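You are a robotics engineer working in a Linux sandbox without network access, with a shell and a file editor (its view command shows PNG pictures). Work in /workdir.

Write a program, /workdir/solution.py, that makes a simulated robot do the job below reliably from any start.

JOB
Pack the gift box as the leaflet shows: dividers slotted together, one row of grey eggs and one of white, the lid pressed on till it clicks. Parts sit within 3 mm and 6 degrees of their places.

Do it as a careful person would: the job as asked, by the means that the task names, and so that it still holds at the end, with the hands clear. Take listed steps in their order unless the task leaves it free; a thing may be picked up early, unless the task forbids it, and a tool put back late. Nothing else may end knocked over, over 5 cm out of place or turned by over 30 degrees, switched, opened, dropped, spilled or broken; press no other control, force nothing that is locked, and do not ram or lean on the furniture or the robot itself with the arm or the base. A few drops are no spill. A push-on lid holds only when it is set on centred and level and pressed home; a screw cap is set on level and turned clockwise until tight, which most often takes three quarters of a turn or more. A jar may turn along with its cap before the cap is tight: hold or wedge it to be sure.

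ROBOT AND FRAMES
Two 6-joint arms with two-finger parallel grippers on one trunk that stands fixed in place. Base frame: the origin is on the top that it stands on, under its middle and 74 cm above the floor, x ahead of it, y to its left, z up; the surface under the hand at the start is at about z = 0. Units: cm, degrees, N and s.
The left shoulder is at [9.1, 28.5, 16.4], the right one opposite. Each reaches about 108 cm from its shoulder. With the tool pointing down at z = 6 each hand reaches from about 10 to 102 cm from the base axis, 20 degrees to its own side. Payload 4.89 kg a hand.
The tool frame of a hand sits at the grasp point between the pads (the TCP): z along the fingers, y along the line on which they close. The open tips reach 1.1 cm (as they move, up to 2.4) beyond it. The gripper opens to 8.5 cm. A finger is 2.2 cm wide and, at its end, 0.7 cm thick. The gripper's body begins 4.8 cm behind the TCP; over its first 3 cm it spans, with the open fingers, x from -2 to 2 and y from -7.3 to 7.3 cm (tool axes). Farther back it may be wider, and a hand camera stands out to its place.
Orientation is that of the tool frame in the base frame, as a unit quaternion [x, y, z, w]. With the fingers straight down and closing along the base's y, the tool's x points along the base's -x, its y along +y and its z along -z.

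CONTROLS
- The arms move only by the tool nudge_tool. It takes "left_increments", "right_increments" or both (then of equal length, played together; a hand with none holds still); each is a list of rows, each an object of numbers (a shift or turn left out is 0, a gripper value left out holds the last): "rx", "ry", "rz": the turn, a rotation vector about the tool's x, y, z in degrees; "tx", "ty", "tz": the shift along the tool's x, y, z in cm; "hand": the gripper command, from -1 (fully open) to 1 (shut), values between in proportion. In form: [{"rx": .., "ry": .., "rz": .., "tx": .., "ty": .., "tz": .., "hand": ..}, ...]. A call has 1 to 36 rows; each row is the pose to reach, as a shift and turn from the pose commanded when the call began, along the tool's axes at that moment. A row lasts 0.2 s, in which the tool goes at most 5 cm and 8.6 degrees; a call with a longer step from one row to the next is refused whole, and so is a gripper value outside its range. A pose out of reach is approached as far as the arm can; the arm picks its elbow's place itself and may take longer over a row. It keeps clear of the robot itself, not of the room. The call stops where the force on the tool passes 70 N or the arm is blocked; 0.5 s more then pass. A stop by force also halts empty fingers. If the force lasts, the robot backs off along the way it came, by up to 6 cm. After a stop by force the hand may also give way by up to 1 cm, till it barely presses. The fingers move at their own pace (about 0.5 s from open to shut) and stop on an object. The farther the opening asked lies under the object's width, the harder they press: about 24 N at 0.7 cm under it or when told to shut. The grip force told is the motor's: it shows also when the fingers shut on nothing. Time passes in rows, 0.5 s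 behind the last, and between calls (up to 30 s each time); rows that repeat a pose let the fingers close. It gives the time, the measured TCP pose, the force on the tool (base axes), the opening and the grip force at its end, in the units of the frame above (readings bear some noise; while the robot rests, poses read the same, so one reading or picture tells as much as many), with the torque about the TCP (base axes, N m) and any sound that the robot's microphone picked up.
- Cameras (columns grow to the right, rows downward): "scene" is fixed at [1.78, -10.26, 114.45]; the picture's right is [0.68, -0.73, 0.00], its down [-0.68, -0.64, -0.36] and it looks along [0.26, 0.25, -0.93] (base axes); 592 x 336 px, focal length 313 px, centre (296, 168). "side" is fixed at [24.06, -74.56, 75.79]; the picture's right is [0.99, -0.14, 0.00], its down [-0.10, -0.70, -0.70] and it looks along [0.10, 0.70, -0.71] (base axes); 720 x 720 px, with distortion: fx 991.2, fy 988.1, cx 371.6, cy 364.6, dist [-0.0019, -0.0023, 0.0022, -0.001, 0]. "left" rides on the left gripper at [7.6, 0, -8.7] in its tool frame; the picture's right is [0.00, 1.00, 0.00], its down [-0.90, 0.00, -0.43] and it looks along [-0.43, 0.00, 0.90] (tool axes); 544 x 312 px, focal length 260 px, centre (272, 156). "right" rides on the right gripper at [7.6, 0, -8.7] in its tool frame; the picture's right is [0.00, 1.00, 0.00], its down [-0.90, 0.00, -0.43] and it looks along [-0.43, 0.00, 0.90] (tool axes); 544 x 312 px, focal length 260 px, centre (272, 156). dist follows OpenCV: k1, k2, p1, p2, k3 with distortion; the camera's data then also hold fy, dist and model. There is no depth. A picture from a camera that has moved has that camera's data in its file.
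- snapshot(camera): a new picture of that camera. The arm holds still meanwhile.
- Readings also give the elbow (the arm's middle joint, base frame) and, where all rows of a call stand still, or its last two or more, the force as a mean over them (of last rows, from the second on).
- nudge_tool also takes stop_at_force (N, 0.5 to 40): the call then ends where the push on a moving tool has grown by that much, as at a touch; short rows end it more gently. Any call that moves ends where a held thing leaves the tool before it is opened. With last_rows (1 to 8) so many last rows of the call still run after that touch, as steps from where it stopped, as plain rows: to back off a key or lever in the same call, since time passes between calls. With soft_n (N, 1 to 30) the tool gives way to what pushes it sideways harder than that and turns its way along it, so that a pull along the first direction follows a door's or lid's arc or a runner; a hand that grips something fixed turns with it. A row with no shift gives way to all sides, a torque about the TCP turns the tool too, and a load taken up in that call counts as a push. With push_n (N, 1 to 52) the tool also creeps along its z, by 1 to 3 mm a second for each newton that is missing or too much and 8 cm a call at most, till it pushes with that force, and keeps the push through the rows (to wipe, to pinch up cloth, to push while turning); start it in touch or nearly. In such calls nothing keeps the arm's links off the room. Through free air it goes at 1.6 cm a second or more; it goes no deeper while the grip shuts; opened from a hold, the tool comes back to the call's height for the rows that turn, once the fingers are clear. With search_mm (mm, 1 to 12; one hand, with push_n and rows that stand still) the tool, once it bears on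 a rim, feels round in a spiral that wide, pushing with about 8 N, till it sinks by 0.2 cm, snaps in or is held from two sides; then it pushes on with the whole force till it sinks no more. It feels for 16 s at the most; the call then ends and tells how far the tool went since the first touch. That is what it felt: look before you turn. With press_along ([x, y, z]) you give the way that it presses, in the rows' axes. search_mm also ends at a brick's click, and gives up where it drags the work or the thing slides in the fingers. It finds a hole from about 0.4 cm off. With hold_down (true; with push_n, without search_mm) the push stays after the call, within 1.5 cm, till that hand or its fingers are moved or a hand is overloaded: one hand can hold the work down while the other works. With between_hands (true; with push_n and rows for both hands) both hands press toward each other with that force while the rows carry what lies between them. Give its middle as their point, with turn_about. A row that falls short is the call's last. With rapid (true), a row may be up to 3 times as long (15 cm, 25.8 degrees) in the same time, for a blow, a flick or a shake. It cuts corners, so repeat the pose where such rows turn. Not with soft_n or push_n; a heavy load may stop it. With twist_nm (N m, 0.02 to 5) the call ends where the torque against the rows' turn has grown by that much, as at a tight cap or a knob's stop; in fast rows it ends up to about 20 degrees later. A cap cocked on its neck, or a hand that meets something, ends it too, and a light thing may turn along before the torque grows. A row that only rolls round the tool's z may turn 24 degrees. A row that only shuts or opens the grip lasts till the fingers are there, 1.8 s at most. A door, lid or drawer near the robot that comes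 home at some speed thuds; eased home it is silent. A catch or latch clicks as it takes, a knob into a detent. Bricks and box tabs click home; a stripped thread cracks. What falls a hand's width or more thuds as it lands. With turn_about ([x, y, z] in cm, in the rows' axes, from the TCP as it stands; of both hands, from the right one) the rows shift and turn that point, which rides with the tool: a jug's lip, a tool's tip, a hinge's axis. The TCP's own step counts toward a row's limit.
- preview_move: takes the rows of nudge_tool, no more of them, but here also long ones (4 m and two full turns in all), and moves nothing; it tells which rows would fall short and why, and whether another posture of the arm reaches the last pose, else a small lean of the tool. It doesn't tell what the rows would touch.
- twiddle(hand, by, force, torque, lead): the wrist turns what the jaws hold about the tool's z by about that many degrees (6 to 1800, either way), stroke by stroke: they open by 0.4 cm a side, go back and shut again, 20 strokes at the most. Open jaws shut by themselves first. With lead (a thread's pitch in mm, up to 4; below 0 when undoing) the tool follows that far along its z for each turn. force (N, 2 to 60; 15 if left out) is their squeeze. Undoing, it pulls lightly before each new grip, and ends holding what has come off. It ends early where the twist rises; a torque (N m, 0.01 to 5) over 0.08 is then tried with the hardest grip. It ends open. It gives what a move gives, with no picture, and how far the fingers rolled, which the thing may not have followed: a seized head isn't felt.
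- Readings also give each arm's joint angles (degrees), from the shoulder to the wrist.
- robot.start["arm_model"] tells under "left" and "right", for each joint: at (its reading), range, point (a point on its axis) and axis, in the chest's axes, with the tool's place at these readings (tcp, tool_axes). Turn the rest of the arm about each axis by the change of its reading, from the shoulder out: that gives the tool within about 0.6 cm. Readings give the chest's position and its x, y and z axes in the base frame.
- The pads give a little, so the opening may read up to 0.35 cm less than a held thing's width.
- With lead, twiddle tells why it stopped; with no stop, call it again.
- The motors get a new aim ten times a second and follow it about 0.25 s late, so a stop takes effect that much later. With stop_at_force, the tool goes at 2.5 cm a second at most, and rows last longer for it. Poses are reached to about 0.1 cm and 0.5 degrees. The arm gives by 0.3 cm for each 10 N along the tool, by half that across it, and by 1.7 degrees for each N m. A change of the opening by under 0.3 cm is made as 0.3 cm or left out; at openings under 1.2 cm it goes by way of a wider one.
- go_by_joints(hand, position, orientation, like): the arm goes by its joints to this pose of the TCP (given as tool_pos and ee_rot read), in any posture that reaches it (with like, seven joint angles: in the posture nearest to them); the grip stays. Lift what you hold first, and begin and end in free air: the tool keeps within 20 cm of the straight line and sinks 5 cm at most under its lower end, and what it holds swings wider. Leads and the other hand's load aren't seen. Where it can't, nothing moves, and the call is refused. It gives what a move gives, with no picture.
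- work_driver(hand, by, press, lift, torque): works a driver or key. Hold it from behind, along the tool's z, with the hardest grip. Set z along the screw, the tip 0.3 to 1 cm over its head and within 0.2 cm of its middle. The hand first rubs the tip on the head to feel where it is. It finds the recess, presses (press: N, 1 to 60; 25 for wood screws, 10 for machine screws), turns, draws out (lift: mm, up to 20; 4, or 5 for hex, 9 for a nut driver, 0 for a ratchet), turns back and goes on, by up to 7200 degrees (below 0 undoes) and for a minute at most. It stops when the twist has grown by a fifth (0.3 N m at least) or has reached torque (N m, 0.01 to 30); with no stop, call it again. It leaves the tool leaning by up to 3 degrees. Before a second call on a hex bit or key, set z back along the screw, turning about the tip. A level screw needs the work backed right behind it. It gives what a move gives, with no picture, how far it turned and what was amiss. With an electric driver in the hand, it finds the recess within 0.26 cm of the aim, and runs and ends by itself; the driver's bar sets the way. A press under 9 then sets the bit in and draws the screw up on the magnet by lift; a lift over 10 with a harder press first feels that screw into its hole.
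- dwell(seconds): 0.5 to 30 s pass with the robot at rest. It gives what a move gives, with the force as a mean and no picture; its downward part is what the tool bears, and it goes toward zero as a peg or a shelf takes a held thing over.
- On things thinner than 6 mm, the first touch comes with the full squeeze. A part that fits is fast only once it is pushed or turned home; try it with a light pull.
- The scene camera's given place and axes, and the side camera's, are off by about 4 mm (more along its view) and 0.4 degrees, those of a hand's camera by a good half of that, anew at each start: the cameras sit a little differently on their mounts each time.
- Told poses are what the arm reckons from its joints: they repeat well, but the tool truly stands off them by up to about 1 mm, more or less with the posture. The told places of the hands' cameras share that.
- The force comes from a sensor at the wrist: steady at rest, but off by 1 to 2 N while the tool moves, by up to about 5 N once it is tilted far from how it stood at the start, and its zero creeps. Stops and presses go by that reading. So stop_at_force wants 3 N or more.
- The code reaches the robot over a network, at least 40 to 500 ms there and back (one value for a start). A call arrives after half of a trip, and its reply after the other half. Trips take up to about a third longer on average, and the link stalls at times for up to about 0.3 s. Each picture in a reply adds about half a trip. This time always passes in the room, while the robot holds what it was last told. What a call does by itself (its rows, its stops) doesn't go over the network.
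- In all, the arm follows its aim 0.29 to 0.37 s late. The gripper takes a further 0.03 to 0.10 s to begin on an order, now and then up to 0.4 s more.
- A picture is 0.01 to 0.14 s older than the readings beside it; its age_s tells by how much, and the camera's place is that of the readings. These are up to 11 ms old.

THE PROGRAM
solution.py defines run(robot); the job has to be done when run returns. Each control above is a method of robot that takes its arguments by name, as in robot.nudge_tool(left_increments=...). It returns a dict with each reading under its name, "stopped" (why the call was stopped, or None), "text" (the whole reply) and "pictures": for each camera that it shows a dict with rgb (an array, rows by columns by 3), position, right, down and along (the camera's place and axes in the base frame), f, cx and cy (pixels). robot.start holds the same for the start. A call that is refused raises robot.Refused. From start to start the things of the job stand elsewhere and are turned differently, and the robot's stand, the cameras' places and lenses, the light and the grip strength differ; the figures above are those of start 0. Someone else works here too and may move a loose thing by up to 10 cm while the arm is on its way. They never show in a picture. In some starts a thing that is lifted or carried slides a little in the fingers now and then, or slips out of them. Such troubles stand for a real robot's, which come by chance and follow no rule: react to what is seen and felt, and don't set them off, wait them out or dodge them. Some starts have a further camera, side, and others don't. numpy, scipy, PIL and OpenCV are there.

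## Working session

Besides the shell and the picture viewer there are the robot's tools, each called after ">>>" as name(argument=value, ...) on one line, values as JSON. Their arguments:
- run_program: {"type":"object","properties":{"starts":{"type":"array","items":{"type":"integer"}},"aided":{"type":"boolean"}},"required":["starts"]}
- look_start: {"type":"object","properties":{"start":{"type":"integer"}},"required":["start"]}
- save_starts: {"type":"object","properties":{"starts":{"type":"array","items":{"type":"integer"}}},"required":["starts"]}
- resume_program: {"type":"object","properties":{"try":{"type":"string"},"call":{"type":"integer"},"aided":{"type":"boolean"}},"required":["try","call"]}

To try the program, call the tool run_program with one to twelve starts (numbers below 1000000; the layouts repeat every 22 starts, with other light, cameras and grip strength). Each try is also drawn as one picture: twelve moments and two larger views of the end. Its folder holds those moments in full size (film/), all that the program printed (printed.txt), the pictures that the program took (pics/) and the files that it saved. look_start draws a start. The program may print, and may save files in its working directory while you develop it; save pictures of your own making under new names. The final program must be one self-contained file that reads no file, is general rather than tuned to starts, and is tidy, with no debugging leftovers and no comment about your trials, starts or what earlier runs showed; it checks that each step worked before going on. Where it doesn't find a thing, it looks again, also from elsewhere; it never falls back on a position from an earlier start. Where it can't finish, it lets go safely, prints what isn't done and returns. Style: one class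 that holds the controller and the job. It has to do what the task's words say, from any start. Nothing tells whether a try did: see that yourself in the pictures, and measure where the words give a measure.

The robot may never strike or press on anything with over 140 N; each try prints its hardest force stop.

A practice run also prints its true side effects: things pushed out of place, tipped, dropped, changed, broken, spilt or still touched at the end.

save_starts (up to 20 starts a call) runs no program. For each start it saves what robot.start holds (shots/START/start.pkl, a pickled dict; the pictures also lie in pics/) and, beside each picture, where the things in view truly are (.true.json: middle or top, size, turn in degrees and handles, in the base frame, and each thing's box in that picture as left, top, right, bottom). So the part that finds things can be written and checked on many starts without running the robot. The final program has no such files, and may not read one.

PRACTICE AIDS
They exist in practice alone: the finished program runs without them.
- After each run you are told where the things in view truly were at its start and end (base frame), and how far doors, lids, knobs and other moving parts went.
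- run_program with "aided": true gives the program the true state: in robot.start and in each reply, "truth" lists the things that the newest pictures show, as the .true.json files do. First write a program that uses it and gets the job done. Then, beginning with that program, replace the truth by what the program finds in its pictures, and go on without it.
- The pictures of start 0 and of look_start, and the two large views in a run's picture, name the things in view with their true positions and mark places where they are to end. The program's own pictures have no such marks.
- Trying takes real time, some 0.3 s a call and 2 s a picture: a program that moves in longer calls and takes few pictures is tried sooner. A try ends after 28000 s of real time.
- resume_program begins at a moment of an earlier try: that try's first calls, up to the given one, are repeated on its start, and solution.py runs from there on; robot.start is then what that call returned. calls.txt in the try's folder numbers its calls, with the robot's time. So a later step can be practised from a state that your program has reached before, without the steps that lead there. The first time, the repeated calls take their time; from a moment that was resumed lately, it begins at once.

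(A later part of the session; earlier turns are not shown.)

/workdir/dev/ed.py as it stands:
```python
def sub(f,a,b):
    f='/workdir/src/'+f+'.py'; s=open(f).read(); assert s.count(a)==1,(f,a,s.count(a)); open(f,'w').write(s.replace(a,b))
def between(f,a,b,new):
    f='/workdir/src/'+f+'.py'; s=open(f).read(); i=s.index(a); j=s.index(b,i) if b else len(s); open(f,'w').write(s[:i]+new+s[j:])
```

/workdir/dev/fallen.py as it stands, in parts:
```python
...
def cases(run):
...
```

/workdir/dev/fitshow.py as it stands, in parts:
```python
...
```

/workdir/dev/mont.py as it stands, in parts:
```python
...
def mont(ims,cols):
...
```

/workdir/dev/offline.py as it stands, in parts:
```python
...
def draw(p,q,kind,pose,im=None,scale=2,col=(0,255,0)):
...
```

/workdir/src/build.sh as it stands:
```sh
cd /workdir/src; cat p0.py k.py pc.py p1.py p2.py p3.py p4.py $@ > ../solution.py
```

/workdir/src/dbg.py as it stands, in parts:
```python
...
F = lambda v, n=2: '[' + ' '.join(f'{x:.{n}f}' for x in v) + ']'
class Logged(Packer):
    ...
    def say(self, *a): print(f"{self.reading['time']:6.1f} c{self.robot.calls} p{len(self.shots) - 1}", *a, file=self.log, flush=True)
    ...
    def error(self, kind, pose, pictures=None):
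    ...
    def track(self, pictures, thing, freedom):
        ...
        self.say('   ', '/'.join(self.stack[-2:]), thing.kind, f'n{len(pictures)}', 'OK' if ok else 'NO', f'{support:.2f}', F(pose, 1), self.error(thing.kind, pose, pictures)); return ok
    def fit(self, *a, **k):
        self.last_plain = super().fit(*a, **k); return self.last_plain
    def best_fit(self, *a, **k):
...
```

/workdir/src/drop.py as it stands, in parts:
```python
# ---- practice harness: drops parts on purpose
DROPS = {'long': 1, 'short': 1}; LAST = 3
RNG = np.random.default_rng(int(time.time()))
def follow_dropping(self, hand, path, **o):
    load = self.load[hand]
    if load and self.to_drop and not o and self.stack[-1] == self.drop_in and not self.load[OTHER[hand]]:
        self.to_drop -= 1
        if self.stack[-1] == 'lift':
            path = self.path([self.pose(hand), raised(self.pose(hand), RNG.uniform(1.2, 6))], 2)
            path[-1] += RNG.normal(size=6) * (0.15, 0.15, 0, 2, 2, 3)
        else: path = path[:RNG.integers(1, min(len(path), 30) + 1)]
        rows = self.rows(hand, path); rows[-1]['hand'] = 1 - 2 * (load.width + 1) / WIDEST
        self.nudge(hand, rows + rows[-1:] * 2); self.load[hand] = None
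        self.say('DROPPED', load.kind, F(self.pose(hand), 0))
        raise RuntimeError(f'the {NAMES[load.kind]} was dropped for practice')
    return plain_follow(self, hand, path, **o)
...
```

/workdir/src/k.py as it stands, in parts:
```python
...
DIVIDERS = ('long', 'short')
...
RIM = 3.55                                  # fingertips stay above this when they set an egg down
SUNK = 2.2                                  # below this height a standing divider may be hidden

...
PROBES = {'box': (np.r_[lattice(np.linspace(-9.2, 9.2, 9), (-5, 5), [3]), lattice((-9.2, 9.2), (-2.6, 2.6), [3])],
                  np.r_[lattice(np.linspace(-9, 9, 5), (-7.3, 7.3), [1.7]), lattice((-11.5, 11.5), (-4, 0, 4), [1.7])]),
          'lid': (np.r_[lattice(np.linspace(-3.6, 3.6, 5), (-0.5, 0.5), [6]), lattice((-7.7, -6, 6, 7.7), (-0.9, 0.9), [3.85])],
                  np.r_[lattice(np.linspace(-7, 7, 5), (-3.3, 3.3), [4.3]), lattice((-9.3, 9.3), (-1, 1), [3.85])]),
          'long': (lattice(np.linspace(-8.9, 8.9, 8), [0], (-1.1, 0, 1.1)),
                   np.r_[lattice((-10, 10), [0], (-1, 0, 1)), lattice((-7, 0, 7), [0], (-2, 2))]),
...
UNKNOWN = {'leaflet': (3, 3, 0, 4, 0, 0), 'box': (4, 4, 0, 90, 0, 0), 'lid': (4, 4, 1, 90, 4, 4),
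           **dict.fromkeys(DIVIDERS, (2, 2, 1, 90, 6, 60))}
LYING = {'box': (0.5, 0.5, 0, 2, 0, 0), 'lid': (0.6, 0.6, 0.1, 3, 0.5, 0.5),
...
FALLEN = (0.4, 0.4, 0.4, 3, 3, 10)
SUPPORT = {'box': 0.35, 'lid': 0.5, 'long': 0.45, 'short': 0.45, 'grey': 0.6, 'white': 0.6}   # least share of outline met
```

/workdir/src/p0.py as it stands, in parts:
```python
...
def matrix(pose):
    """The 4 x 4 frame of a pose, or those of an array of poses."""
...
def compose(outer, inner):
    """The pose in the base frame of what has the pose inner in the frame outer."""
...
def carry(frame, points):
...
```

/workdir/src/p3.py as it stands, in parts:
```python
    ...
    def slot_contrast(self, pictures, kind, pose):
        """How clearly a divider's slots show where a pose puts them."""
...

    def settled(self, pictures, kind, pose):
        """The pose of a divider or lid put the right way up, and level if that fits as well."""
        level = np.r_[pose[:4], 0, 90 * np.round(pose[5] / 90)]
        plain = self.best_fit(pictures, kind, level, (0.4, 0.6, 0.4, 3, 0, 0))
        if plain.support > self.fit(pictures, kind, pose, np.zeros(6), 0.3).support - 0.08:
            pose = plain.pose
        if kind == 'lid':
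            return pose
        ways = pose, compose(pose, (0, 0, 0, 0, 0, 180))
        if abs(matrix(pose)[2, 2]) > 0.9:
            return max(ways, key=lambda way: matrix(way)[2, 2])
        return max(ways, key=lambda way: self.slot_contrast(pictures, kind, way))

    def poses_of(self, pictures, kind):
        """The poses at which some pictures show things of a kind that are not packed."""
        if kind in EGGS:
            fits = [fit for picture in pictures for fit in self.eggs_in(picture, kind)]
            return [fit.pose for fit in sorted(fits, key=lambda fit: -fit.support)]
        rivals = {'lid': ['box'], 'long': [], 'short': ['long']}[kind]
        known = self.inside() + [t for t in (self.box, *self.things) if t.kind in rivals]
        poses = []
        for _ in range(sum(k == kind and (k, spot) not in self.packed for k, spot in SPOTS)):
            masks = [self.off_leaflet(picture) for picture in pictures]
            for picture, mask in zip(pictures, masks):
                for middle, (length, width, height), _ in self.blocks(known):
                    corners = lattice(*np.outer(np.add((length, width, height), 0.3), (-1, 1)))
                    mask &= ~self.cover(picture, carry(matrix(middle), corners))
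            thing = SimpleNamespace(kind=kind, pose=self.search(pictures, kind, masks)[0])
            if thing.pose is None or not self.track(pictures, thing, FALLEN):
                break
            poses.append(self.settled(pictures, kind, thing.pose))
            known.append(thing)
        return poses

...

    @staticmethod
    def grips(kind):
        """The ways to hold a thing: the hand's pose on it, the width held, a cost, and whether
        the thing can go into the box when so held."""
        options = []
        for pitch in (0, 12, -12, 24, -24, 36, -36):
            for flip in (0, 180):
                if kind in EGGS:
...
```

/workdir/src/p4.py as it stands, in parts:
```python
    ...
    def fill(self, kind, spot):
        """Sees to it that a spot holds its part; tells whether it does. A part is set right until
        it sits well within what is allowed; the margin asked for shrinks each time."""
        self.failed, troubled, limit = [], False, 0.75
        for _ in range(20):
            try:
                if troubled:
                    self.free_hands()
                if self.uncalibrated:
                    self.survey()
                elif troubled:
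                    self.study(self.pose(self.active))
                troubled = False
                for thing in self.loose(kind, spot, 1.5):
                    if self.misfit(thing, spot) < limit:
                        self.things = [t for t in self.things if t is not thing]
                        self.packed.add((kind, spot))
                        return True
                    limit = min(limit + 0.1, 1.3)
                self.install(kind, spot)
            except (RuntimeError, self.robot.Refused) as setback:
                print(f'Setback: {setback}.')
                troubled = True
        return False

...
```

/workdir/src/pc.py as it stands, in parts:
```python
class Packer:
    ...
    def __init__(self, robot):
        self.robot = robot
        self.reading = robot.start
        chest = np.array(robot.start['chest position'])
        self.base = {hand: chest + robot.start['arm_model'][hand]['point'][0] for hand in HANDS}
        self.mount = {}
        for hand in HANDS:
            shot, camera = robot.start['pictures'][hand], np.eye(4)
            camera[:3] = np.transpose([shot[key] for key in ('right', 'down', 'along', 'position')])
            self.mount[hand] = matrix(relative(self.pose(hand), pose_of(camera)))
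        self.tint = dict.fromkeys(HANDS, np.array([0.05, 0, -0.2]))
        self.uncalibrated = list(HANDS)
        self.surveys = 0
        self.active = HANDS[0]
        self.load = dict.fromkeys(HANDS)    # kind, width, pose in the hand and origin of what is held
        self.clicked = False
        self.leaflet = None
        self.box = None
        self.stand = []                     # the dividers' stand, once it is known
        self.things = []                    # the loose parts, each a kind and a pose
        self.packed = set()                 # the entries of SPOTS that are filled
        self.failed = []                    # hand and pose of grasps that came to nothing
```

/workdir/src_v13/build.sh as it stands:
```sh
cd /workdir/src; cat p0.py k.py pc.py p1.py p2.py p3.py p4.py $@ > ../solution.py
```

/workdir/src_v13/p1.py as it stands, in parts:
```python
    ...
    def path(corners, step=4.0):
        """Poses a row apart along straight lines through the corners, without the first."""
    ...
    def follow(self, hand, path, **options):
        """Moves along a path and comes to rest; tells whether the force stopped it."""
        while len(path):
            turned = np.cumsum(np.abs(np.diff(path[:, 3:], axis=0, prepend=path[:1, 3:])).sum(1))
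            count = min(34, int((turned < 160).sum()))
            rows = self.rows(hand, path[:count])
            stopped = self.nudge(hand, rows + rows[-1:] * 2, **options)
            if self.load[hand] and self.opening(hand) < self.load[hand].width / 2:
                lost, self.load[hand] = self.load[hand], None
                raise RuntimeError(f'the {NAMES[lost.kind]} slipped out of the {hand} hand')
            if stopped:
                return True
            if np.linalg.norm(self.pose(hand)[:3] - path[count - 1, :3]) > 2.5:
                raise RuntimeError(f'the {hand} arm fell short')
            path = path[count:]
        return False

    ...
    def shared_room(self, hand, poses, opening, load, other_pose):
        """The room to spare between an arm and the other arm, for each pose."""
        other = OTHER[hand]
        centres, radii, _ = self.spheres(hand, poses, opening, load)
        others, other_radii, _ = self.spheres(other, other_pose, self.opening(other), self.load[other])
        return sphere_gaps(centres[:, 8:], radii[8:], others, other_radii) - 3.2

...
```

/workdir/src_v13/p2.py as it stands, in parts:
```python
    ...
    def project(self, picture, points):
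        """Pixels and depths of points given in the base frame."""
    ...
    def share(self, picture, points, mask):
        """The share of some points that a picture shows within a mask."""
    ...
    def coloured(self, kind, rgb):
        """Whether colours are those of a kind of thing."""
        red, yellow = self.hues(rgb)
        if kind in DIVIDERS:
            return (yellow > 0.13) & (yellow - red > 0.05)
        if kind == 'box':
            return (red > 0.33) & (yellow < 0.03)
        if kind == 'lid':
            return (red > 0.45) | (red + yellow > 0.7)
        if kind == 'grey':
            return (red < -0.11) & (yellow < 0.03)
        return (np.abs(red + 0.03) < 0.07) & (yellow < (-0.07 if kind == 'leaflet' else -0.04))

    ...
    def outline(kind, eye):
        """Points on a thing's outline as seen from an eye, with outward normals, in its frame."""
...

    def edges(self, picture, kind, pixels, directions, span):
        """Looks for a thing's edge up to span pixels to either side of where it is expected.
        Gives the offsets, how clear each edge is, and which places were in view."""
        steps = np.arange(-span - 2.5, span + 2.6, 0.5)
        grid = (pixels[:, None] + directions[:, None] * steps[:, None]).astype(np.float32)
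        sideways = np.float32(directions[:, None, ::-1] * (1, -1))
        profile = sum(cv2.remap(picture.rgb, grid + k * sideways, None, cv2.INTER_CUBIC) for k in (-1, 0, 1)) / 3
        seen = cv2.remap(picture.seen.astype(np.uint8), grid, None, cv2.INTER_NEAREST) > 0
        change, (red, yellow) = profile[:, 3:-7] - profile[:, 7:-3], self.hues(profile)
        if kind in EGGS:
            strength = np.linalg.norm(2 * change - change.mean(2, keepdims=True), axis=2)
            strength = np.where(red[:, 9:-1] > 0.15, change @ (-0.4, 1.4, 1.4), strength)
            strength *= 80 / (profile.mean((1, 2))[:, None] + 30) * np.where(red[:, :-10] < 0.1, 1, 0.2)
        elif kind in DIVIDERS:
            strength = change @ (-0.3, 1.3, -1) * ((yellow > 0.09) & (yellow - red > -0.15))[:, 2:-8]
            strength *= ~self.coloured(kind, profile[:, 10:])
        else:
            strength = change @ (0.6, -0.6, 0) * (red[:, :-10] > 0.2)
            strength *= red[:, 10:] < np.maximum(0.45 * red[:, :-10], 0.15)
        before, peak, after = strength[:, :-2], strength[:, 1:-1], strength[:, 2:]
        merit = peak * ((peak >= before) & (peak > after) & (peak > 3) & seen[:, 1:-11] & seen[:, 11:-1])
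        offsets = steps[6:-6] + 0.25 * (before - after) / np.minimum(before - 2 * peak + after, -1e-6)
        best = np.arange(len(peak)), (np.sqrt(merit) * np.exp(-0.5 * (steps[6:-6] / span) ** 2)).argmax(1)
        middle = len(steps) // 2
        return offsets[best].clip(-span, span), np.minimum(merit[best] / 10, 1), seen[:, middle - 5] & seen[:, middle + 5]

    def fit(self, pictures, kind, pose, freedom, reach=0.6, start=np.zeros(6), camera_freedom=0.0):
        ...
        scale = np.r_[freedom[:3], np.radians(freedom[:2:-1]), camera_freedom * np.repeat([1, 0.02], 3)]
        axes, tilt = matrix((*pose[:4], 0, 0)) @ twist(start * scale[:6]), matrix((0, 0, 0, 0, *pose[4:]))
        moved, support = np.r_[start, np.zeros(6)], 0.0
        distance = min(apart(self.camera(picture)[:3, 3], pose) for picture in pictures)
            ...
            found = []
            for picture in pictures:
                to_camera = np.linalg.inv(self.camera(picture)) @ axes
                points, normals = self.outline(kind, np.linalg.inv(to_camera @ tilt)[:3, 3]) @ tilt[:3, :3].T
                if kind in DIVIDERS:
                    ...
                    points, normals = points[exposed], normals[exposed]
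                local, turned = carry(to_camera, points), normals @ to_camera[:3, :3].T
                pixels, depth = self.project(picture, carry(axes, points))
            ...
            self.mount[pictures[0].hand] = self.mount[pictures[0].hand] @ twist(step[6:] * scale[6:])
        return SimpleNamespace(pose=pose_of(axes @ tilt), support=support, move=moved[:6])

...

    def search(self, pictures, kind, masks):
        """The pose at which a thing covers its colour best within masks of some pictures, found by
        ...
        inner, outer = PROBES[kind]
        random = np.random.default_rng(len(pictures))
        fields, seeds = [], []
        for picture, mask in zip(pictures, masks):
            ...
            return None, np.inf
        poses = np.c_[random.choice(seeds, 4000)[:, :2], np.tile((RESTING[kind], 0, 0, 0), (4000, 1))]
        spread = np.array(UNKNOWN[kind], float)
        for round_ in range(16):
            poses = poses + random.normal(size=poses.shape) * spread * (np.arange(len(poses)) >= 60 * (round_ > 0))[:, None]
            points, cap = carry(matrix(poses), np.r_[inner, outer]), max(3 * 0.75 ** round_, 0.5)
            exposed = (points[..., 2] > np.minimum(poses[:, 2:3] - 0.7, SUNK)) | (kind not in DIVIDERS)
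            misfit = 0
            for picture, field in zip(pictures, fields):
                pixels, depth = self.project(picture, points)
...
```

```bash
cd /workdir; python3 - <<'E'
import sys; sys.path.insert(0,'dev')
from ed import *
sub('p2','''    def search(self, pictures, kind, masks):''','''    def search(self, pictures, kind, masks):''')
sub('p2','''        random = np.random.default_rng(len(pictures))
''','')
sub('p2',"random.choice(seeds, 4000)","self.random.choice(seeds, 4000)")
sub('p2',"poses + random.normal(","poses + self.random.normal(")
sub('p2','''            misfit = 0
''','''            misfit = np.maximum(-0.1 - points[:, :len(inner), 2].min(1), 0)
''')
sub('pc',"""        self.surveys = 0
""","""        self.surveys = 0
        self.random = np.random.default_rng(0)
        self.caution = 0.0                  # more room to keep between the arms
""")
sub('p1',"others, other_radii) - 3.2","others, other_radii) - 3.2 - self.caution")
sub('p1',"""                raise RuntimeError(f'the {hand} arm fell short')""","""                self.caution = min(self.caution + 0.7, 2.8)
                raise RuntimeError(f'the {hand} arm fell short')""")
sub('p4',"self.failed, troubled, limit = [], False, 0.75","self.failed, self.caution, troubled, limit = [], 0.0, False, 0.75")
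between('p3','    def settled(','    def poses_of(','''    def locate(self, pictures, kind, masks):
        """The best fit of a divider or the lid within masks of some pictures, or None."""
        fits = []
        while len(fits) < 12 and all(fit.support < 0.72 for fit in fits):
            pose = self.search(pictures, kind, masks)[0]
            if pose is None:
                break
            fits += [self.best_fit(pictures, kind, compose(pose, (0, 0, 0, 0, 0, roll)), FALLEN)
                     for roll in ((0, 45, 90, 135) if kind in DIVIDERS else (0, -15, 15))]
        return max(fits, key=lambda fit: fit.support, default=None)

    def settled(self, pictures, kind, fit):
        """The pose of a divider or lid put the right way up, and level if that fits as well."""
        level = np.r_[fit.pose[:4], 0, 90 * np.round(fit.pose[5] / 90)]
        plain = self.best_fit(pictures, kind, level, (0.4, 0.6, 0.4, 3, 0, 0))
        pose = plain.pose if plain.support > fit.support - 0.08 else fit.pose
        if kind == 'lid':
            return pose
        ways = pose, compose(pose, (0, 0, 0, 0, 0, 180))
        if abs(matrix(pose)[2, 2]) > 0.9:
            return max(ways, key=lambda way: matrix(way)[2, 2])
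        return max(ways, key=lambda way: self.slot_contrast(pictures, kind, way))

''')
sub('p3','''            thing = SimpleNamespace(kind=kind, pose=self.search(pictures, kind, masks)[0])
            if thing.pose is None or not self.track(pictures, thing, FALLEN):
                break
            poses.append(self.settled(pictures, kind, thing.pose))
            known.append(thing)
''','''            fit = self.locate(pictures, kind, masks)
            if fit is None or fit.support < SUPPORT[kind]:
                break
            poses.append(self.settled(pictures, kind, fit))
            known.append(SimpleNamespace(kind=kind, pose=poses[-1]))
''')
sub('dbg','''    def fit(self, *a, **k):''','''    def locate(self, pictures, kind, masks):
        f = super().locate(pictures, kind, masks)
        if f:
            self.fits.append(dict(pics=[p.index for p in pictures], poses=[p.pose for p in pictures], kind=kind, before=f.pose, freedom=FALLEN, pose=f.pose, support=f.support, mount=dict(self.mount), where='/'.join(self.stack[-2:])))
            self.say('   ', 'locate', kind, f'n{len(pictures)}', f'{f.support:.2f}', F(f.pose, 1), self.error(kind, f.pose, pictures))
        return f
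    def fit(self, *a, **k):''')
sub('drop',"RNG.uniform(1.2, 6))], 2)","RNG.uniform(2.5, 8))], 2)")
sub('drop',"(0.15, 0.15, 0, 2, 2, 3)","(0.4, 0.4, 0, 3, 3, 4)")
sub('drop',"DROPS = {'long': 1, 'short': 1}","DROPS = {'long': 1, 'short': 1}")
E
sh src/build.sh dbg.py drop.py; export OMP_NUM_THREADS=1 OPENBLAS_NUM_THREADS=1; time python3 dev/fallen.py 016_start17 016_start18 016_start19 016_start20 015_start14 013_start7
```

```text
016_start20 [20, 21, 22] short true [ 44.3 -25.3   2.4 -64. ] 0 found [ 44.57 -25.23   2.05 119.98   6.25 -28.91] 5.7s
016_start20 [23, 24, 25] long true [ 43.3 -19.6   1.5 -60. ] 68 found [ 43.86 -19.5   -0.23 -59.7   -5.93 152.95] 5.1s
016_start20 [23, 24, 25] short true [ 44.3 -25.3   2.4 -64. ] 0 found [ 44.48 -25.24   2.09 116.73   0.35 145.95] 5.7s
016_start20 [31, 32, 33] long true [ 43.3 -19.6   1.5 -60. ] 68 found [  43.73  -19.57   -0.12  120.47    5.9  -144.55] 2.0s
016_start20 [31, 32, 33] short true [ 44.3 -25.3   2.4 -64. ] 0 found [  44.42  -25.23    1.99  -63.52   -0.62 -148.39] 5.8s
015_start14 [50, 51, 52] short true [ 40.7 -22.    1.7 -77. ] 114 found [ 40.54 -22.04   1.39 -77.17   0.01 -93.15] 1.5s
016_start20 [39, 40, 41] long true [ 43.3 -19.6   1.5 -60. ] 68 found [ 43.81 -19.62  -0.08 -59.29  -5.4  149.61] 1.9s
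015_start14 [60, 61, 62] short true [ 40.7 -22.    1.7 -77. ] 114 found [ 40.92 -22.11   0.47 -77.41  -0.5  -47.95] 1.5s
016_start20 [39, 40, 41] short true [ 44.3 -25.3   2.4 -64. ] 0 found [  44.4   -25.27    2.05  -63.31   -0.24 -149.21] 5.5s
015_start14 [84, 85, 86] short true [ 40.1 -22.3   1.7 -76. ] 112 found [  39.99  -22.25    1.52  -76.93   -0.78 -101.23] 1.6s
015_start14 [89, 90, 91] short true [ 40.1 -22.3   1.7 -77. ] 112 found [  39.94  -22.33    1.62  -76.17   -0.84 -122.82] 1.5s
015_start14 [97, 98, 99] short true [ 40.  -22.4   1.6 -76. ] 112 found [ 39.83 -22.48   1.46 103.72  -0.11 128.6 ] 1.7s
015_start14 [124, 125, 126] short true [ 39.9 -22.5   1.6 -76. ] 111 found [  39.84  -22.54    1.62  -76.14   -0.58 -120.39] 1.7s
cases, bad [125  13]
real	2m14.868s
user	4m4.584s
sys	0m0.326s
```

```bash
cd /workdir; cat > /tmp/v.py <<'E'
import sys; sys.path.insert(0,'/workdir/dev')
from fallen import *
ims=[]
for run,pics,kind,poses in (('015_start14',[50,51,52],'short',([40.54,-22.04,1.39,-77.17,0.01,-93.15],[40.7,-22,1.7,-77.3,0,-114])),('016_start20',[23,24,25],'long',([43.42,-19.75,0.29,-59.66,-6.16,122.87],[43.4,-19.7,1.4,-59.5,-4.4,66.7]))):
    for p,Q,f,free in cases(run):
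        if f['pics']!=pics: continue
        R=[p.fit(Q,kind,np.array(x),S.FALLEN,.3) for x in poses]; print([(r.support,r.pose) for r in R])
        for q in Q:
            sc=4 if kind=='short' else 3; im=draw(p,q,kind,R[0].pose,scale=sc,col=(0,0,255)); draw(p,q,kind,R[1].pose,im,scale=sc); u=((p.project(q,R[1].pose[None,:3])[0][0]+.5)*sc).astype(int)
            ims.append(cv2.copyMakeBorder(im,250,250,250,250,cv2.BORDER_CONSTANT)[u[1]:u[1]+500,u[0]:u[0]+500].copy())
cv2.imwrite('/tmp/st.png',mont(ims,3))
E
python3 /tmp/v.py
```

```text
[(np.float64(0.804807169886603), array([  40.63,  -22.04,    1.68,  -77.14,    0.14, -110.46])), (np.float64(0.8460334538631752), array([  40.58,  -22.02,    1.84,  -77.08,    0.6 , -111.36]))]
[(np.float64(0.5132005871859464), array([ 43.4 , -19.75,   0.38, -59.6 ,  -6.3 , 119.44])), (np.float64(0.6642038947091976), array([ 43.31, -19.73,   1.39, -59.44,  -4.87,  66.56]))]
```

View /tmp/st.png

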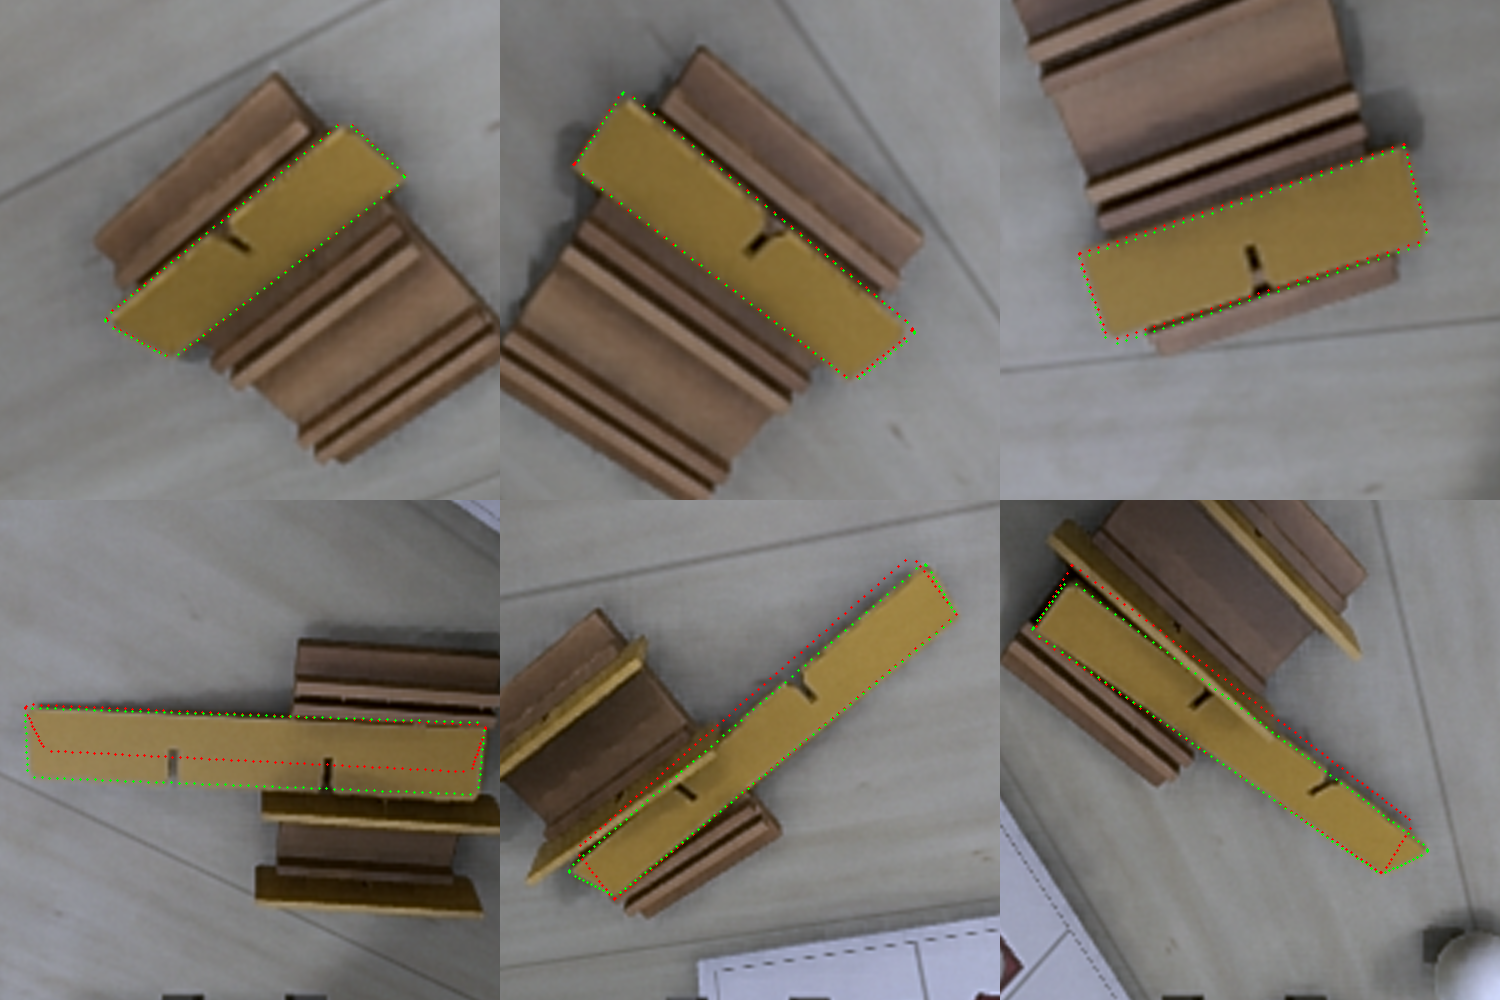

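```bash
cd /workdir; python3 - <<'E'
import sys; sys.path.insert(0,'dev')
from ed import *
sub('p2','''                if kind in DIVIDERS:
                    exposed =''','''                if kind in DIVIDERS and abs((axes @ tilt)[2, 2]) > UPRIGHT:
                    exposed =''')
sub('p2','''            points, cap = carry(matrix(poses), np.r_[inner, outer]), max(3 * 0.75 ** round_, 0.5)
            exposed = (points[..., 2] > np.minimum(poses[:, 2:3] - 0.7, SUNK)) | (kind not in DIVIDERS)
''','''            frames, cap = matrix(poses), max(3 * 0.75 ** round_, 0.5)
            points, standing = carry(frames, np.r_[inner, outer]), (np.abs(frames[:, 2, 2:3]) > UPRIGHT) & (kind in DIVIDERS)
            exposed = ~standing | (points[..., 2] > np.minimum(poses[:, 2:3] - 0.7, SUNK))
''')
sub('p2',"support=support, move=moved[:6])","met=met, support=support, move=moved[:6])")
sub('k',"SUNK = 2.2 ","UPRIGHT = 0.94                              # least cosine of the lean of a divider that stands\nSUNK = 2.2 ")
between('p3','    def locate(','    def settled(','''    def locate(self, pictures, kind, masks):
        """The best fit of a divider or the lid within masks of some pictures, or None."""
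        best = None
        for _ in range(3):
            pose = self.search(pictures, kind, masks)[0]
            if pose is None:
                break
            for roll in (0, 45, 90, 135) if kind in DIVIDERS else (0, -15, 15):
                rough = self.best_fit(pictures, kind, compose(pose, (0, 0, 0, 0, 0, roll)), FALLEN)
                fit = self.fit(pictures, kind, rough.pose, FALLEN, 0.4)
                if best is None or fit.met * fit.support > best.met * best.support:
                    best = fit
            if best.support > 0.72:
                break
        return best

''')
E
sh src/build.sh dbg.py drop.py; export OMP_NUM_THREADS=1 OPENBLAS_NUM_THREADS=1; time python3 dev/fallen.py 016_start17 016_start18 016_start19 016_start20 015_start14 013_start7
```

```text
016_start18 [34, 35, 36] short true [ 34.7 -23.7   2.4 -88. ] 0 found [ 33.98 -23.61   1.82 -88.39   0.21 123.8 ] 6.9s
016_start17 [39, 40, 41] short true [ 34.2 -13.5   2.4 -87. ] 0 found [ 33.49 -13.52   1.8  -87.05  -0.23 122.54] 6.8s
016_start19 [48, 49, 50] short true [ 38.9 -28.9   2.4 -67. ] 0 found [ 38.31 -29.11   1.87 -67.31  -0.13 123.47] 6.2s
016_start20 [23, 24, 25] short true [ 44.3 -25.3   2.4 -64. ] 0 found [ 40.54 -27.24   2.59 116.55   0.     0.  ] 5.8s
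016_start19 [71, 72, 73] short true [ 35.8 -10.2   3.8 -85. ] 34 found None 4.8s
016_start20 [28, 29, 30] short true [ 44.3 -25.3   2.4 -64. ] 0 found [ 40.56 -27.21   2.58 116.25   0.     0.  ] 6.2s
016_start20 [31, 32, 33] short true [ 44.3 -25.3   2.4 -64. ] 0 found [ 40.49 -27.29   2.43 117.08   0.     0.  ] 5.8s
016_start20 [39, 40, 41] short true [ 40.5 -27.2   2.4 -64. ] 0 found [ 39.96 -27.78   1.96 -64.14   1.14 118.75] 8.6s
016_start20 [39, 40, 41] short true [ 44.3 -25.3   2.4 -64. ] 0 found [ 39.96 -27.78   1.96 -64.14   1.14 118.75] 8.6s
cases, bad [125   9]
real	2m51.282s
user	5m16.082s
sys	0m0.278s
```

```bash
cd /workdir; cat > /tmp/v.py <<'E'
import sys; sys.path.insert(0,'/workdir/dev')
from fallen import *
ims=[]
for run,pics,kind,poses in (('016_start17',[39,40,41],'short',([33.49,-13.52,1.8,-87.05,-0.23,122.54],[34.2,-13.5,2.4,-87,0,0])),('016_start19',[71,72,73],'short',([34.43,-10.27,1.37,111.52,0,0],[35.8,-10.2,3.8,95.3,-33.2,-6.5]))):
    for p,Q,f,free in cases(run):
        if f['pics']!=pics: continue
        R=[p.fit(Q,kind,np.array(x),S.FALLEN,.3) for x in poses]; print([(r.support,r.met,r.pose) for r in R])
        for q in Q:
            sc=4 if kind=='short' else 3; im=draw(p,q,kind,R[0].pose,scale=sc,col=(0,0,255)); draw(p,q,kind,R[1].pose,im,scale=sc); u=((p.project(q,R[1].pose[None,:3])[0][0]+.5)*sc).astype(int)
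            ims.append(cv2.copyMakeBorder(im,200,200,250,250,cv2.BORDER_CONSTANT)[u[1]:u[1]+400,u[0]:u[0]+500].copy())
cv2.imwrite('/tmp/st.png',mont(ims,3))
E
python3 /tmp/v.py
```

```text
[(np.float64(0.6808017364446668), np.float64(187.90127925872804), array([ 33.49, -13.52,   1.8 , -87.04,  -0.22, 122.53])), (np.float64(0.85), np.float64(136.0), array([ 34.21, -13.51,   2.53, -86.97,  -0.39,  -1.68]))]
[(np.float64(0.4785714285714286), np.float64(67.0), array([ 34.63, -10.2 ,   1.35, 110.98,  -1.52,  -9.95])), (np.float64(0.8044280442804428), np.float64(218.0), array([ 35.87, -10.13,   3.97,  95.08, -33.24,  -6.07]))]
```

View /tmp/st.png

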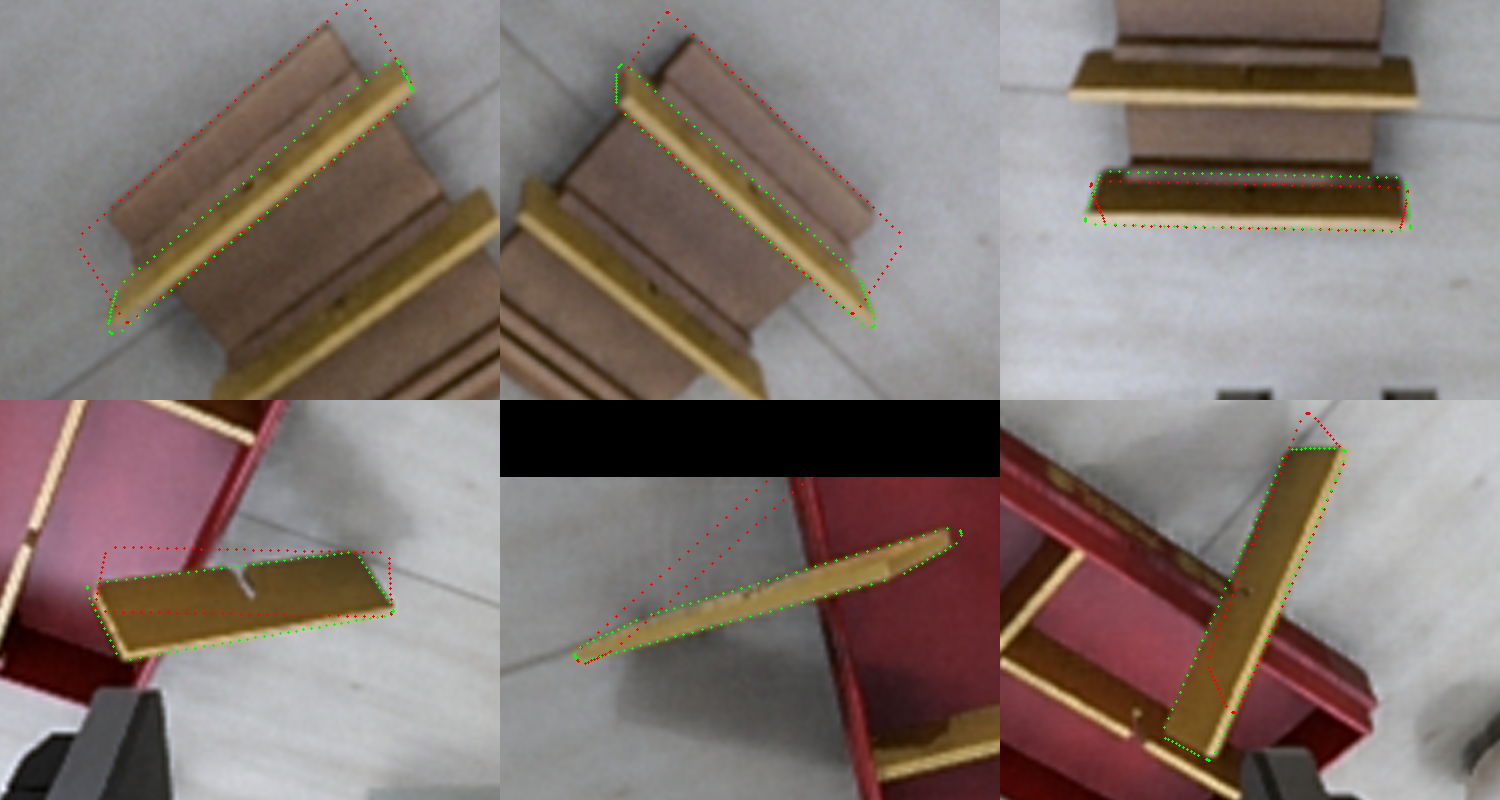

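```bash
cd /workdir; python3 - <<'E'
import sys; sys.path.insert(0,'dev')
from ed import *
between('p2',"                points, normals = self.outline(kind, np.linalg","                local, turned","""                outline = self.outline(kind, np.linalg.inv(to_camera @ tilt)[:3, 3])
                points, normals = outline[:, self.exposed(kind, axes @ tilt, outline[0])] @ tilt[:3, :3].T
""")
between('p2',"            points, standing = carry(","            misfit = np.max","""            points, exposed = carry(frames, np.r_[inner, outer]), self.exposed(kind, frames, np.r_[inner, outer])
""")
sub('p2',"met=met, ","")
sub('p2','''    def edges(self''','''    @staticmethod
    def exposed(kind, frames, points):
        """Which points of a thing are sure to show: a standing divider may have its foot in a slot."""
        standing = (np.abs(frames[..., 2, 2:3]) > UPRIGHT) & (kind in DIVIDERS)
        return ~standing | (carry(frames, points)[..., 2] > np.minimum(frames[..., 2, 3:] - 0.7, SUNK))

    def edges(self''')
between('p3','    def locate(','    def settled(','''    def refine(self, pictures, kind, pose, freedom):
        """A fit of a divider or the lid, with a merit that also counts how much of it has its colour."""
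        fit = self.fit(pictures, kind, self.best_fit(pictures, kind, pose, freedom).pose, freedom, 0.4)
        frame, inner = matrix(fit.pose), PROBES[kind][0]
        points = carry(frame, inner[self.exposed(kind, frame, inner)])
        shares = [(self.share(p, points, self.coloured(kind, p.rgb) & p.seen), self.share(p, points, p.seen))
                  for p in pictures]
        coloured, seen = np.sum(shares, 0)
        fit.merit = fit.support + coloured / max(seen, 0.3)
        return fit

    def locate(self, pictures, kind, masks):
        """The best fit of a divider or the lid within masks of some pictures, or None."""
        fits = []
        for _ in range(3):
            pose = self.search(pictures, kind, masks)[0]
            for roll in () if pose is None else (0, 45, 90, 135) if kind in DIVIDERS else (0, -15, 15):
                fits.append(self.refine(pictures, kind, compose(pose, (0, 0, 0, 0, 0, roll)), FALLEN))
                if fits[-1].merit > 1.7:
                    return fits[-1]
        return max(fits, key=lambda fit: fit.merit, default=None)

''')
sub('p3','''        plain = self.best_fit(pictures, kind, level, (0.4, 0.6, 0.4, 3, 0, 0))
        pose = plain.pose if plain.support > fit.support - 0.08 else fit.pose
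''','''        plain = self.refine(pictures, kind, level, (0.4, 0.6, 0.4, 3, 0, 0))
        pose = plain.pose if plain.merit > fit.merit - 0.08 else fit.pose
''')
sub('k',"(2, 2, 1, 90, 6, 60)","(2, 2, 1.2, 90, 15, 60)")
sub('dbg',"f'{f.support:.2f}', F(f.pose, 1)","f'{f.support:.2f} {f.merit:.2f}', F(f.pose, 1)")
E
sh src/build.sh dbg.py drop.py; export OMP_NUM_THREADS=1 OPENBLAS_NUM_THREADS=1; time python3 dev/fallen.py 016_start17 016_start18 016_start19 016_start20 015_start14 013_start7
```

```text
cases, bad [125   0]
real	1m22.254s
user	2m39.596s
sys	0m0.280s
```

```bash
cd /workdir; python3 - <<'E'
import sys; sys.path.insert(0,'dev')
from ed import *
sub('drop',"DROPS = {'long': 1, 'short': 1}","DROPS = {'long': 2, 'short': 2}")
sub('drop',"        self.say('DROPPED'","        self.drop_in = 'lift' if RNG.random() < 0.5 else 'align'\n        self.say('DROPPED'")
E
sh src/build.sh dbg.py drop.py
```

```text
(no output)
```

>>> run_program(starts=[21,22,23,24,25], aided=true)

```text
start 21: the program ran to its end; ended at 1075 s after 360 calls; force stops 0; side effects: none; picture: runs/017_start21/film.png
truly, at the start (base frame, cm): gift box middle [38.9, 1.7, 1.7], turned 22.0 degrees; long divider middle [48.5, -27.4, 2.4], turned -65.0 degrees; short divider middle [40.9, -30.9, 2.4], turned -65.0 degrees; short divider middle [44.7, -29.2, 2.4], turned -65.0 degrees; grey duck egg middle [30.8, 44.3, 2.3], turned 144.0 degrees; grey duck egg middle [14.9, 9.5, 2.3], turned -22.0 degrees; grey duck egg middle [43.7, 17.5, 2.3], turned -155.0 degrees; white duck egg middle [23.1, -2.2, 2.3], turned 79.0 degrees; white duck egg middle [17.1, 27.8, 2.3], turned -160.0 degrees; white duck egg middle [51.0, 35.4, 2.3], turned -95.0 degrees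; clear lid middle [17.0, -21.6, 3.1], turned 23.0 degrees; leaflet middle [64.1, 0.0, 13.3], turned -90.0 degrees; egg flat middle [32.2, 27.0, 0.6], turned -90.0 degrees; divider stand middle [44.7, -29.2, 1.0], turned -65.0 degrees
truly, at the end (base frame, cm): gift box middle [39.2, 1.7, 1.7], turned 23.0 degrees; long divider middle [39.1, 1.7, 1.8], turned -157.0 degrees; short divider middle [42.1, 2.9, 1.8], turned -67.0 degrees; short divider middle [36.3, 0.4, 1.8], turned -67.0 degrees; grey duck egg middle [30.8, 44.3, 2.3], turned 144.0 degrees; grey duck egg middle [14.9, 9.5, 2.3], turned -22.0 degrees; grey duck egg middle [43.7, 17.5, 2.3], turned -155.0 degrees; white duck egg middle [21.8, -1.9, 2.3], turned 79.0 degrees; white duck egg middle [17.1, 27.8, 2.3], turned -160.0 degrees; white duck egg middle [51.0, 35.4, 2.3], turned -95.0 degrees; clear lid middle [17.0, -21.6, 3.1], turned 23.0 degrees; leaflet middle [64.1, 0.0, 13.3], turned -90.0 degrees; egg flat middle [32.2, 27.0, 0.6], turned -90.0 degrees; divider stand middle [44.9, -29.1, 1.0], turned -64.0 degrees
Setback: the long divider was dropped for practice.
Setback: the long divider was dropped for practice.
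Setback: the short divider was dropped for practice.
Setback: the short divider was dropped for practice.
Setback: the short divider was dropped for practice.
Setback: the short divider was dropped for practice.
Not done: grey egg, grey egg, grey egg, white egg, white egg, white egg, lid

start 22: the program ran to its end; ended at 1097 s after 358 calls; force stops 0; side effects: none; picture: runs/017_start22/film.png
truly, at the start (base frame, cm): gift box middle [30.4, 0.1, 1.7], turned 103.0 degrees; long divider middle [48.9, -25.0, 2.4], turned -87.0 degrees; short divider middle [40.5, -25.4, 2.4], turned -87.0 degrees; short divider middle [44.7, -25.2, 2.4], turned -87.0 degrees; grey duck egg middle [34.9, 40.1, 2.3], turned -92.0 degrees; grey duck egg middle [45.5, 26.6, 2.3], turned 21.0 degrees; grey duck egg middle [7.9, 26.6, 2.3], turned 161.0 degrees; white duck egg middle [21.4, 45.3, 2.3], turned -128.0 degrees; white duck egg middle [16.9, 16.0, 2.3], turned 25.0 degrees; white duck egg middle [44.7, 5.4, 2.3], turned 56.0 degrees; clear lid middle [15.2, -26.8, 3.1], turned 163.0 degrees; leaflet middle [64.1, 0.0, 13.3], turned -90.0 degrees; divider stand middle [44.7, -25.2, 1.0], turned -87.0 degrees; egg flat middle [32.2, 27.0, 0.6], turned -90.0 degrees
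truly, at the end (base frame, cm): gift box middle [30.6, 0.2, 1.7], turned 103.0 degrees; long divider middle [30.6, 0.2, 1.8], turned 103.0 degrees; short divider middle [31.3, -2.8, 1.8], turned -166.0 degrees; short divider middle [29.8, 3.3, 1.8], turned -167.0 degrees; grey duck egg middle [34.9, 40.1, 2.3], turned -92.0 degrees; grey duck egg middle [45.5, 26.6, 2.3], turned 21.0 degrees; grey duck egg middle [7.9, 26.6, 2.3], turned 161.0 degrees; white duck egg middle [21.4, 45.3, 2.3], turned -128.0 degrees; white duck egg middle [16.9, 16.0, 2.3], turned 25.0 degrees; white duck egg middle [44.7, 5.4, 2.3], turned 56.0 degrees; clear lid middle [15.2, -26.8, 3.1], turned 163.0 degrees; divider stand middle [45.9, -25.3, 1.0], turned -92.0 degrees; leaflet middle [64.1, 0.0, 13.3], turned -90.0 degrees; egg flat middle [32.2, 27.0, 0.6], turned -90.0 degrees
Setback: the long divider was dropped for practice.
Setback: the right hand did not get hold of the long divider.
Setback: the right hand did not get hold of the long divider.
Setback: the long divider was dropped for practice.
Setback: the short divider was dropped for practice.
Setback: the short divider was dropped for practice.
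Setback: the short divider was dropped for practice.
Setback: the short divider was dropped for practice.
Not done: grey egg, grey egg, grey egg, white egg, white egg, white egg, lid

start 23: the program ran to its end; ended at 776 s after 296 calls; force stops 0; side effects: none; picture: runs/017_start23/film.png
truly, at the start (base frame, cm): gift box middle [28.3, -1.4, 1.7], turned 2.0 degrees; long divider middle [44.3, -29.5, 2.4], turned -90.0 degrees; short divider middle [35.9, -29.5, 2.4], turned -90.0 degrees; short divider middle [40.1, -29.5, 2.4], turned -90.0 degrees; grey duck egg middle [39.9, 25.4, 2.3], turned 89.0 degrees; grey duck egg middle [27.0, 39.6, 2.3], turned 31.0 degrees; grey duck egg middle [10.6, -7.8, 2.3], turned -10.0 degrees; white duck egg middle [43.3, 21.6, 2.3], turned -57.0 degrees; white duck egg middle [44.0, 34.5, 2.3], turned 26.0 degrees; white duck egg middle [36.0, -14.1, 2.3], turned -46.0 degrees; clear lid middle [16.4, -24.7, 3.1], turned -29.0 degrees; leaflet middle [58.6, -2.7, 13.3], turned -89.0 degrees; divider stand middle [40.1, -29.5, 1.0], turned -90.0 degrees; egg flat middle [27.2, 22.0, 0.6], turned -90.0 degrees
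truly, at the end (base frame, cm): gift box middle [28.1, -1.4, 1.7], turned 2.0 degrees; long divider middle [28.1, -1.4, 1.8], turned -178.0 degrees; short divider middle [31.2, -1.2, 1.8], turned -88.0 degrees; short divider middle [25.0, -1.5, 1.8], turned -88.0 degrees; grey duck egg middle [39.9, 25.4, 2.3], turned 89.0 degrees; grey duck egg middle [27.0, 39.6, 2.3], turned 31.0 degrees; grey duck egg middle [10.6, -7.8, 2.3], turned -10.0 degrees; white duck egg middle [43.3, 21.6, 2.3], turned -57.0 degrees; white duck egg middle [44.0, 34.5, 2.3], turned 26.0 degrees; white duck egg middle [36.0, -14.1, 2.3], turned -46.0 degrees; clear lid middle [16.4, -24.7, 3.1], turned -29.0 degrees; leaflet middle [58.6, -2.7, 13.3], turned -89.0 degrees; egg flat middle [27.2, 22.0, 0.6], turned -90.0 degrees; divider stand middle [40.0, -29.5, 1.0], turned -87.0 degrees
Setback: row 3 steps farther than a row can; nothing moved.
Setback: the long divider was dropped for practice.
Setback: the short divider was dropped for practice.
Setback: the short divider was dropped for practice.
Setback: the short divider was dropped for practice.
Setback: the short divider was dropped for practice.
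Not done: grey egg, grey egg, grey egg, white egg, white egg, white egg, lid

start 24: the program ran to its end; ended at 1240 s after 433 calls; force stops 1, the hardest at 70 N; side effects: eg stand tipped; picture: runs/017_start24/film.png
truly, at the start (base frame, cm): gift box middle [39.0, -0.1, 1.7], turned 87.0 degrees; long divider middle [50.4, -20.6, 2.4], turned -101.0 degrees; short divider middle [42.1, -19.0, 2.4], turned -101.0 degrees; short divider middle [46.2, -19.8, 2.4], turned -101.0 degrees; grey duck egg middle [28.0, 28.0, 2.7], turned 28.0 degrees; grey duck egg middle [50.1, 33.3, 2.3], turned -168.0 degrees; grey duck egg middle [48.8, 21.1, 2.3], turned 85.0 degrees; white duck egg middle [25.9, 2.3, 2.3], turned -21.0 degrees; white duck egg middle [34.3, 44.3, 2.3], turned 149.0 degrees; white duck egg middle [18.8, 10.7, 2.3], turned -26.0 degrees; clear lid middle [20.9, -23.4, 3.1], turned 30.0 degrees; divider stand middle [46.2, -19.8, 1.0], turned -101.0 degrees; leaflet middle [64.4, 5.3, 13.3], turned -90.0 degrees; egg flat middle [32.2, 27.0, 0.6], turned -90.0 degrees
truly, at the end (base frame, cm): gift box middle [39.0, -0.1, 1.7], turned 87.0 degrees; long divider middle [39.0, -0.1, 1.8], turned -93.0 degrees; short divider middle [38.8, -3.3, 1.8], turned 176.0 degrees; short divider middle [39.2, 3.1, 1.8], turned -3.0 degrees; grey duck egg middle [28.0, 28.0, 2.7], turned 28.0 degrees; grey duck egg middle [50.1, 33.3, 2.3], turned -168.0 degrees; grey duck egg middle [48.8, 21.1, 2.3], turned 85.0 degrees; white duck egg middle [25.9, 2.3, 2.3], turned -21.0 degrees; white duck egg middle [34.3, 44.3, 2.3], turned 149.0 degrees; white duck egg middle [18.8, 10.7, 2.3], turned -26.0 degrees; clear lid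 middle [20.9, -23.4, 3.1], turned 30.0 degrees; divider stand middle [45.4, -19.2, 6.0], turned 154.0 degrees; leaflet middle [64.8, 5.4, 13.3], turned -89.0 degrees; egg flat middle [32.2, 27.0, 0.6], turned -90.0 degrees; purple lollipop middle [39.4, 85.9, 5.1], turned -90.0 degrees; orange lollipop middle [34.6, 85.9, 5.1], turned -90.0 degrees
Setback: the long divider was dropped for practice.
Setback: the right hand did not get hold of the long divider.
Setback: something is in the way beside the long divider.
Setback: the right hand did not get hold of the long divider.
Setback: the right hand did not get hold of the long divider.
Setback: the long divider was dropped for practice.
Setback: the short divider was dropped for practice.
Setback: the short divider was dropped for practice.
Setback: the short divider is no longer where it was seen.
Setback: the short divider was dropped for practice.
Setback: the short divider was dropped for practice.
Not done: grey egg, grey egg, grey egg, white egg, white egg, white egg, lid

start 25: the program ran to its end; ended at 914 s after 297 calls; force stops 0; side effects: none; picture: runs/017_start25/film.png
truly, at the start (base frame, cm): gift box middle [33.4, -4.1, 1.7], turned 178.0 degrees; long divider middle [49.0, -31.8, 2.4], turned -88.0 degrees; short divider middle [40.6, -32.1, 2.4], turned -88.0 degrees; short divider middle [44.8, -32.0, 2.4], turned -88.0 degrees; grey duck egg middle [11.9, 23.1, 2.3], turned 127.0 degrees; grey duck egg middle [43.3, 35.4, 2.3], turned 123.0 degrees; grey duck egg middle [18.7, 3.2, 2.3], turned 86.0 degrees; white duck egg middle [47.5, 6.7, 2.3], turned -17.0 degrees; white duck egg middle [10.9, 8.5, 2.3], turned -77.0 degrees; white duck egg middle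 [33.5, -25.0, 2.3], turned -6.0 degrees; clear lid middle [25.4, -40.1, 3.1], turned -40.0 degrees; leaflet middle [63.7, -7.1, 13.3], turned -93.0 degrees; divider stand middle [44.8, -32.0, 1.0], turned -88.0 degrees; egg flat middle [32.2, 17.0, 0.6], turned -90.0 degrees
truly, at the end (base frame, cm): gift box middle [33.3, -4.0, 1.7], turned 178.0 degrees; long divider middle [33.4, -4.0, 1.8], turned -2.0 degrees; short divider middle [30.3, -4.0, 1.8], turned -92.0 degrees; short divider middle [36.5, -4.1, 1.8], turned -92.0 degrees; grey duck egg middle [11.9, 23.1, 2.3], turned 127.0 degrees; grey duck egg middle [43.3, 35.4, 2.3], turned 123.0 degrees; grey duck egg middle [18.7, 3.2, 2.3], turned 86.0 degrees; white duck egg middle [47.5, 6.7, 2.3], turned -17.0 degrees; white duck egg middle [10.9, 8.5, 2.3], turned -77.0 degrees; white duck egg middle [33.5, -25.0, 2.3], turned -6.0 degrees; clear lid middle [25.4, -40.1, 3.1], turned -40.0 degrees; egg flat middle [32.2, 17.0, 0.6], turned -90.0 degrees; leaflet middle [63.7, -7.1, 13.3], turned -93.0 degrees; divider stand middle [44.4, -32.0, 1.0], turned -88.0 degrees; purple lollipop middle [39.4, 75.9, 5.1], turned -90.0 degrees; orange lollipop middle [34.6, 75.9, 5.1], turned -90.0 degrees
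Setback: the long divider was dropped for practice.
Setback: the long divider was dropped for practice.
Setback: the short divider was dropped for practice.
Setback: the short divider was dropped for practice.
Setback: the short divider was dropped for practice.
Setback: the short divider was dropped for practice.
Not done: grey egg, grey egg, grey egg, white egg, white egg, white egg, lid
```

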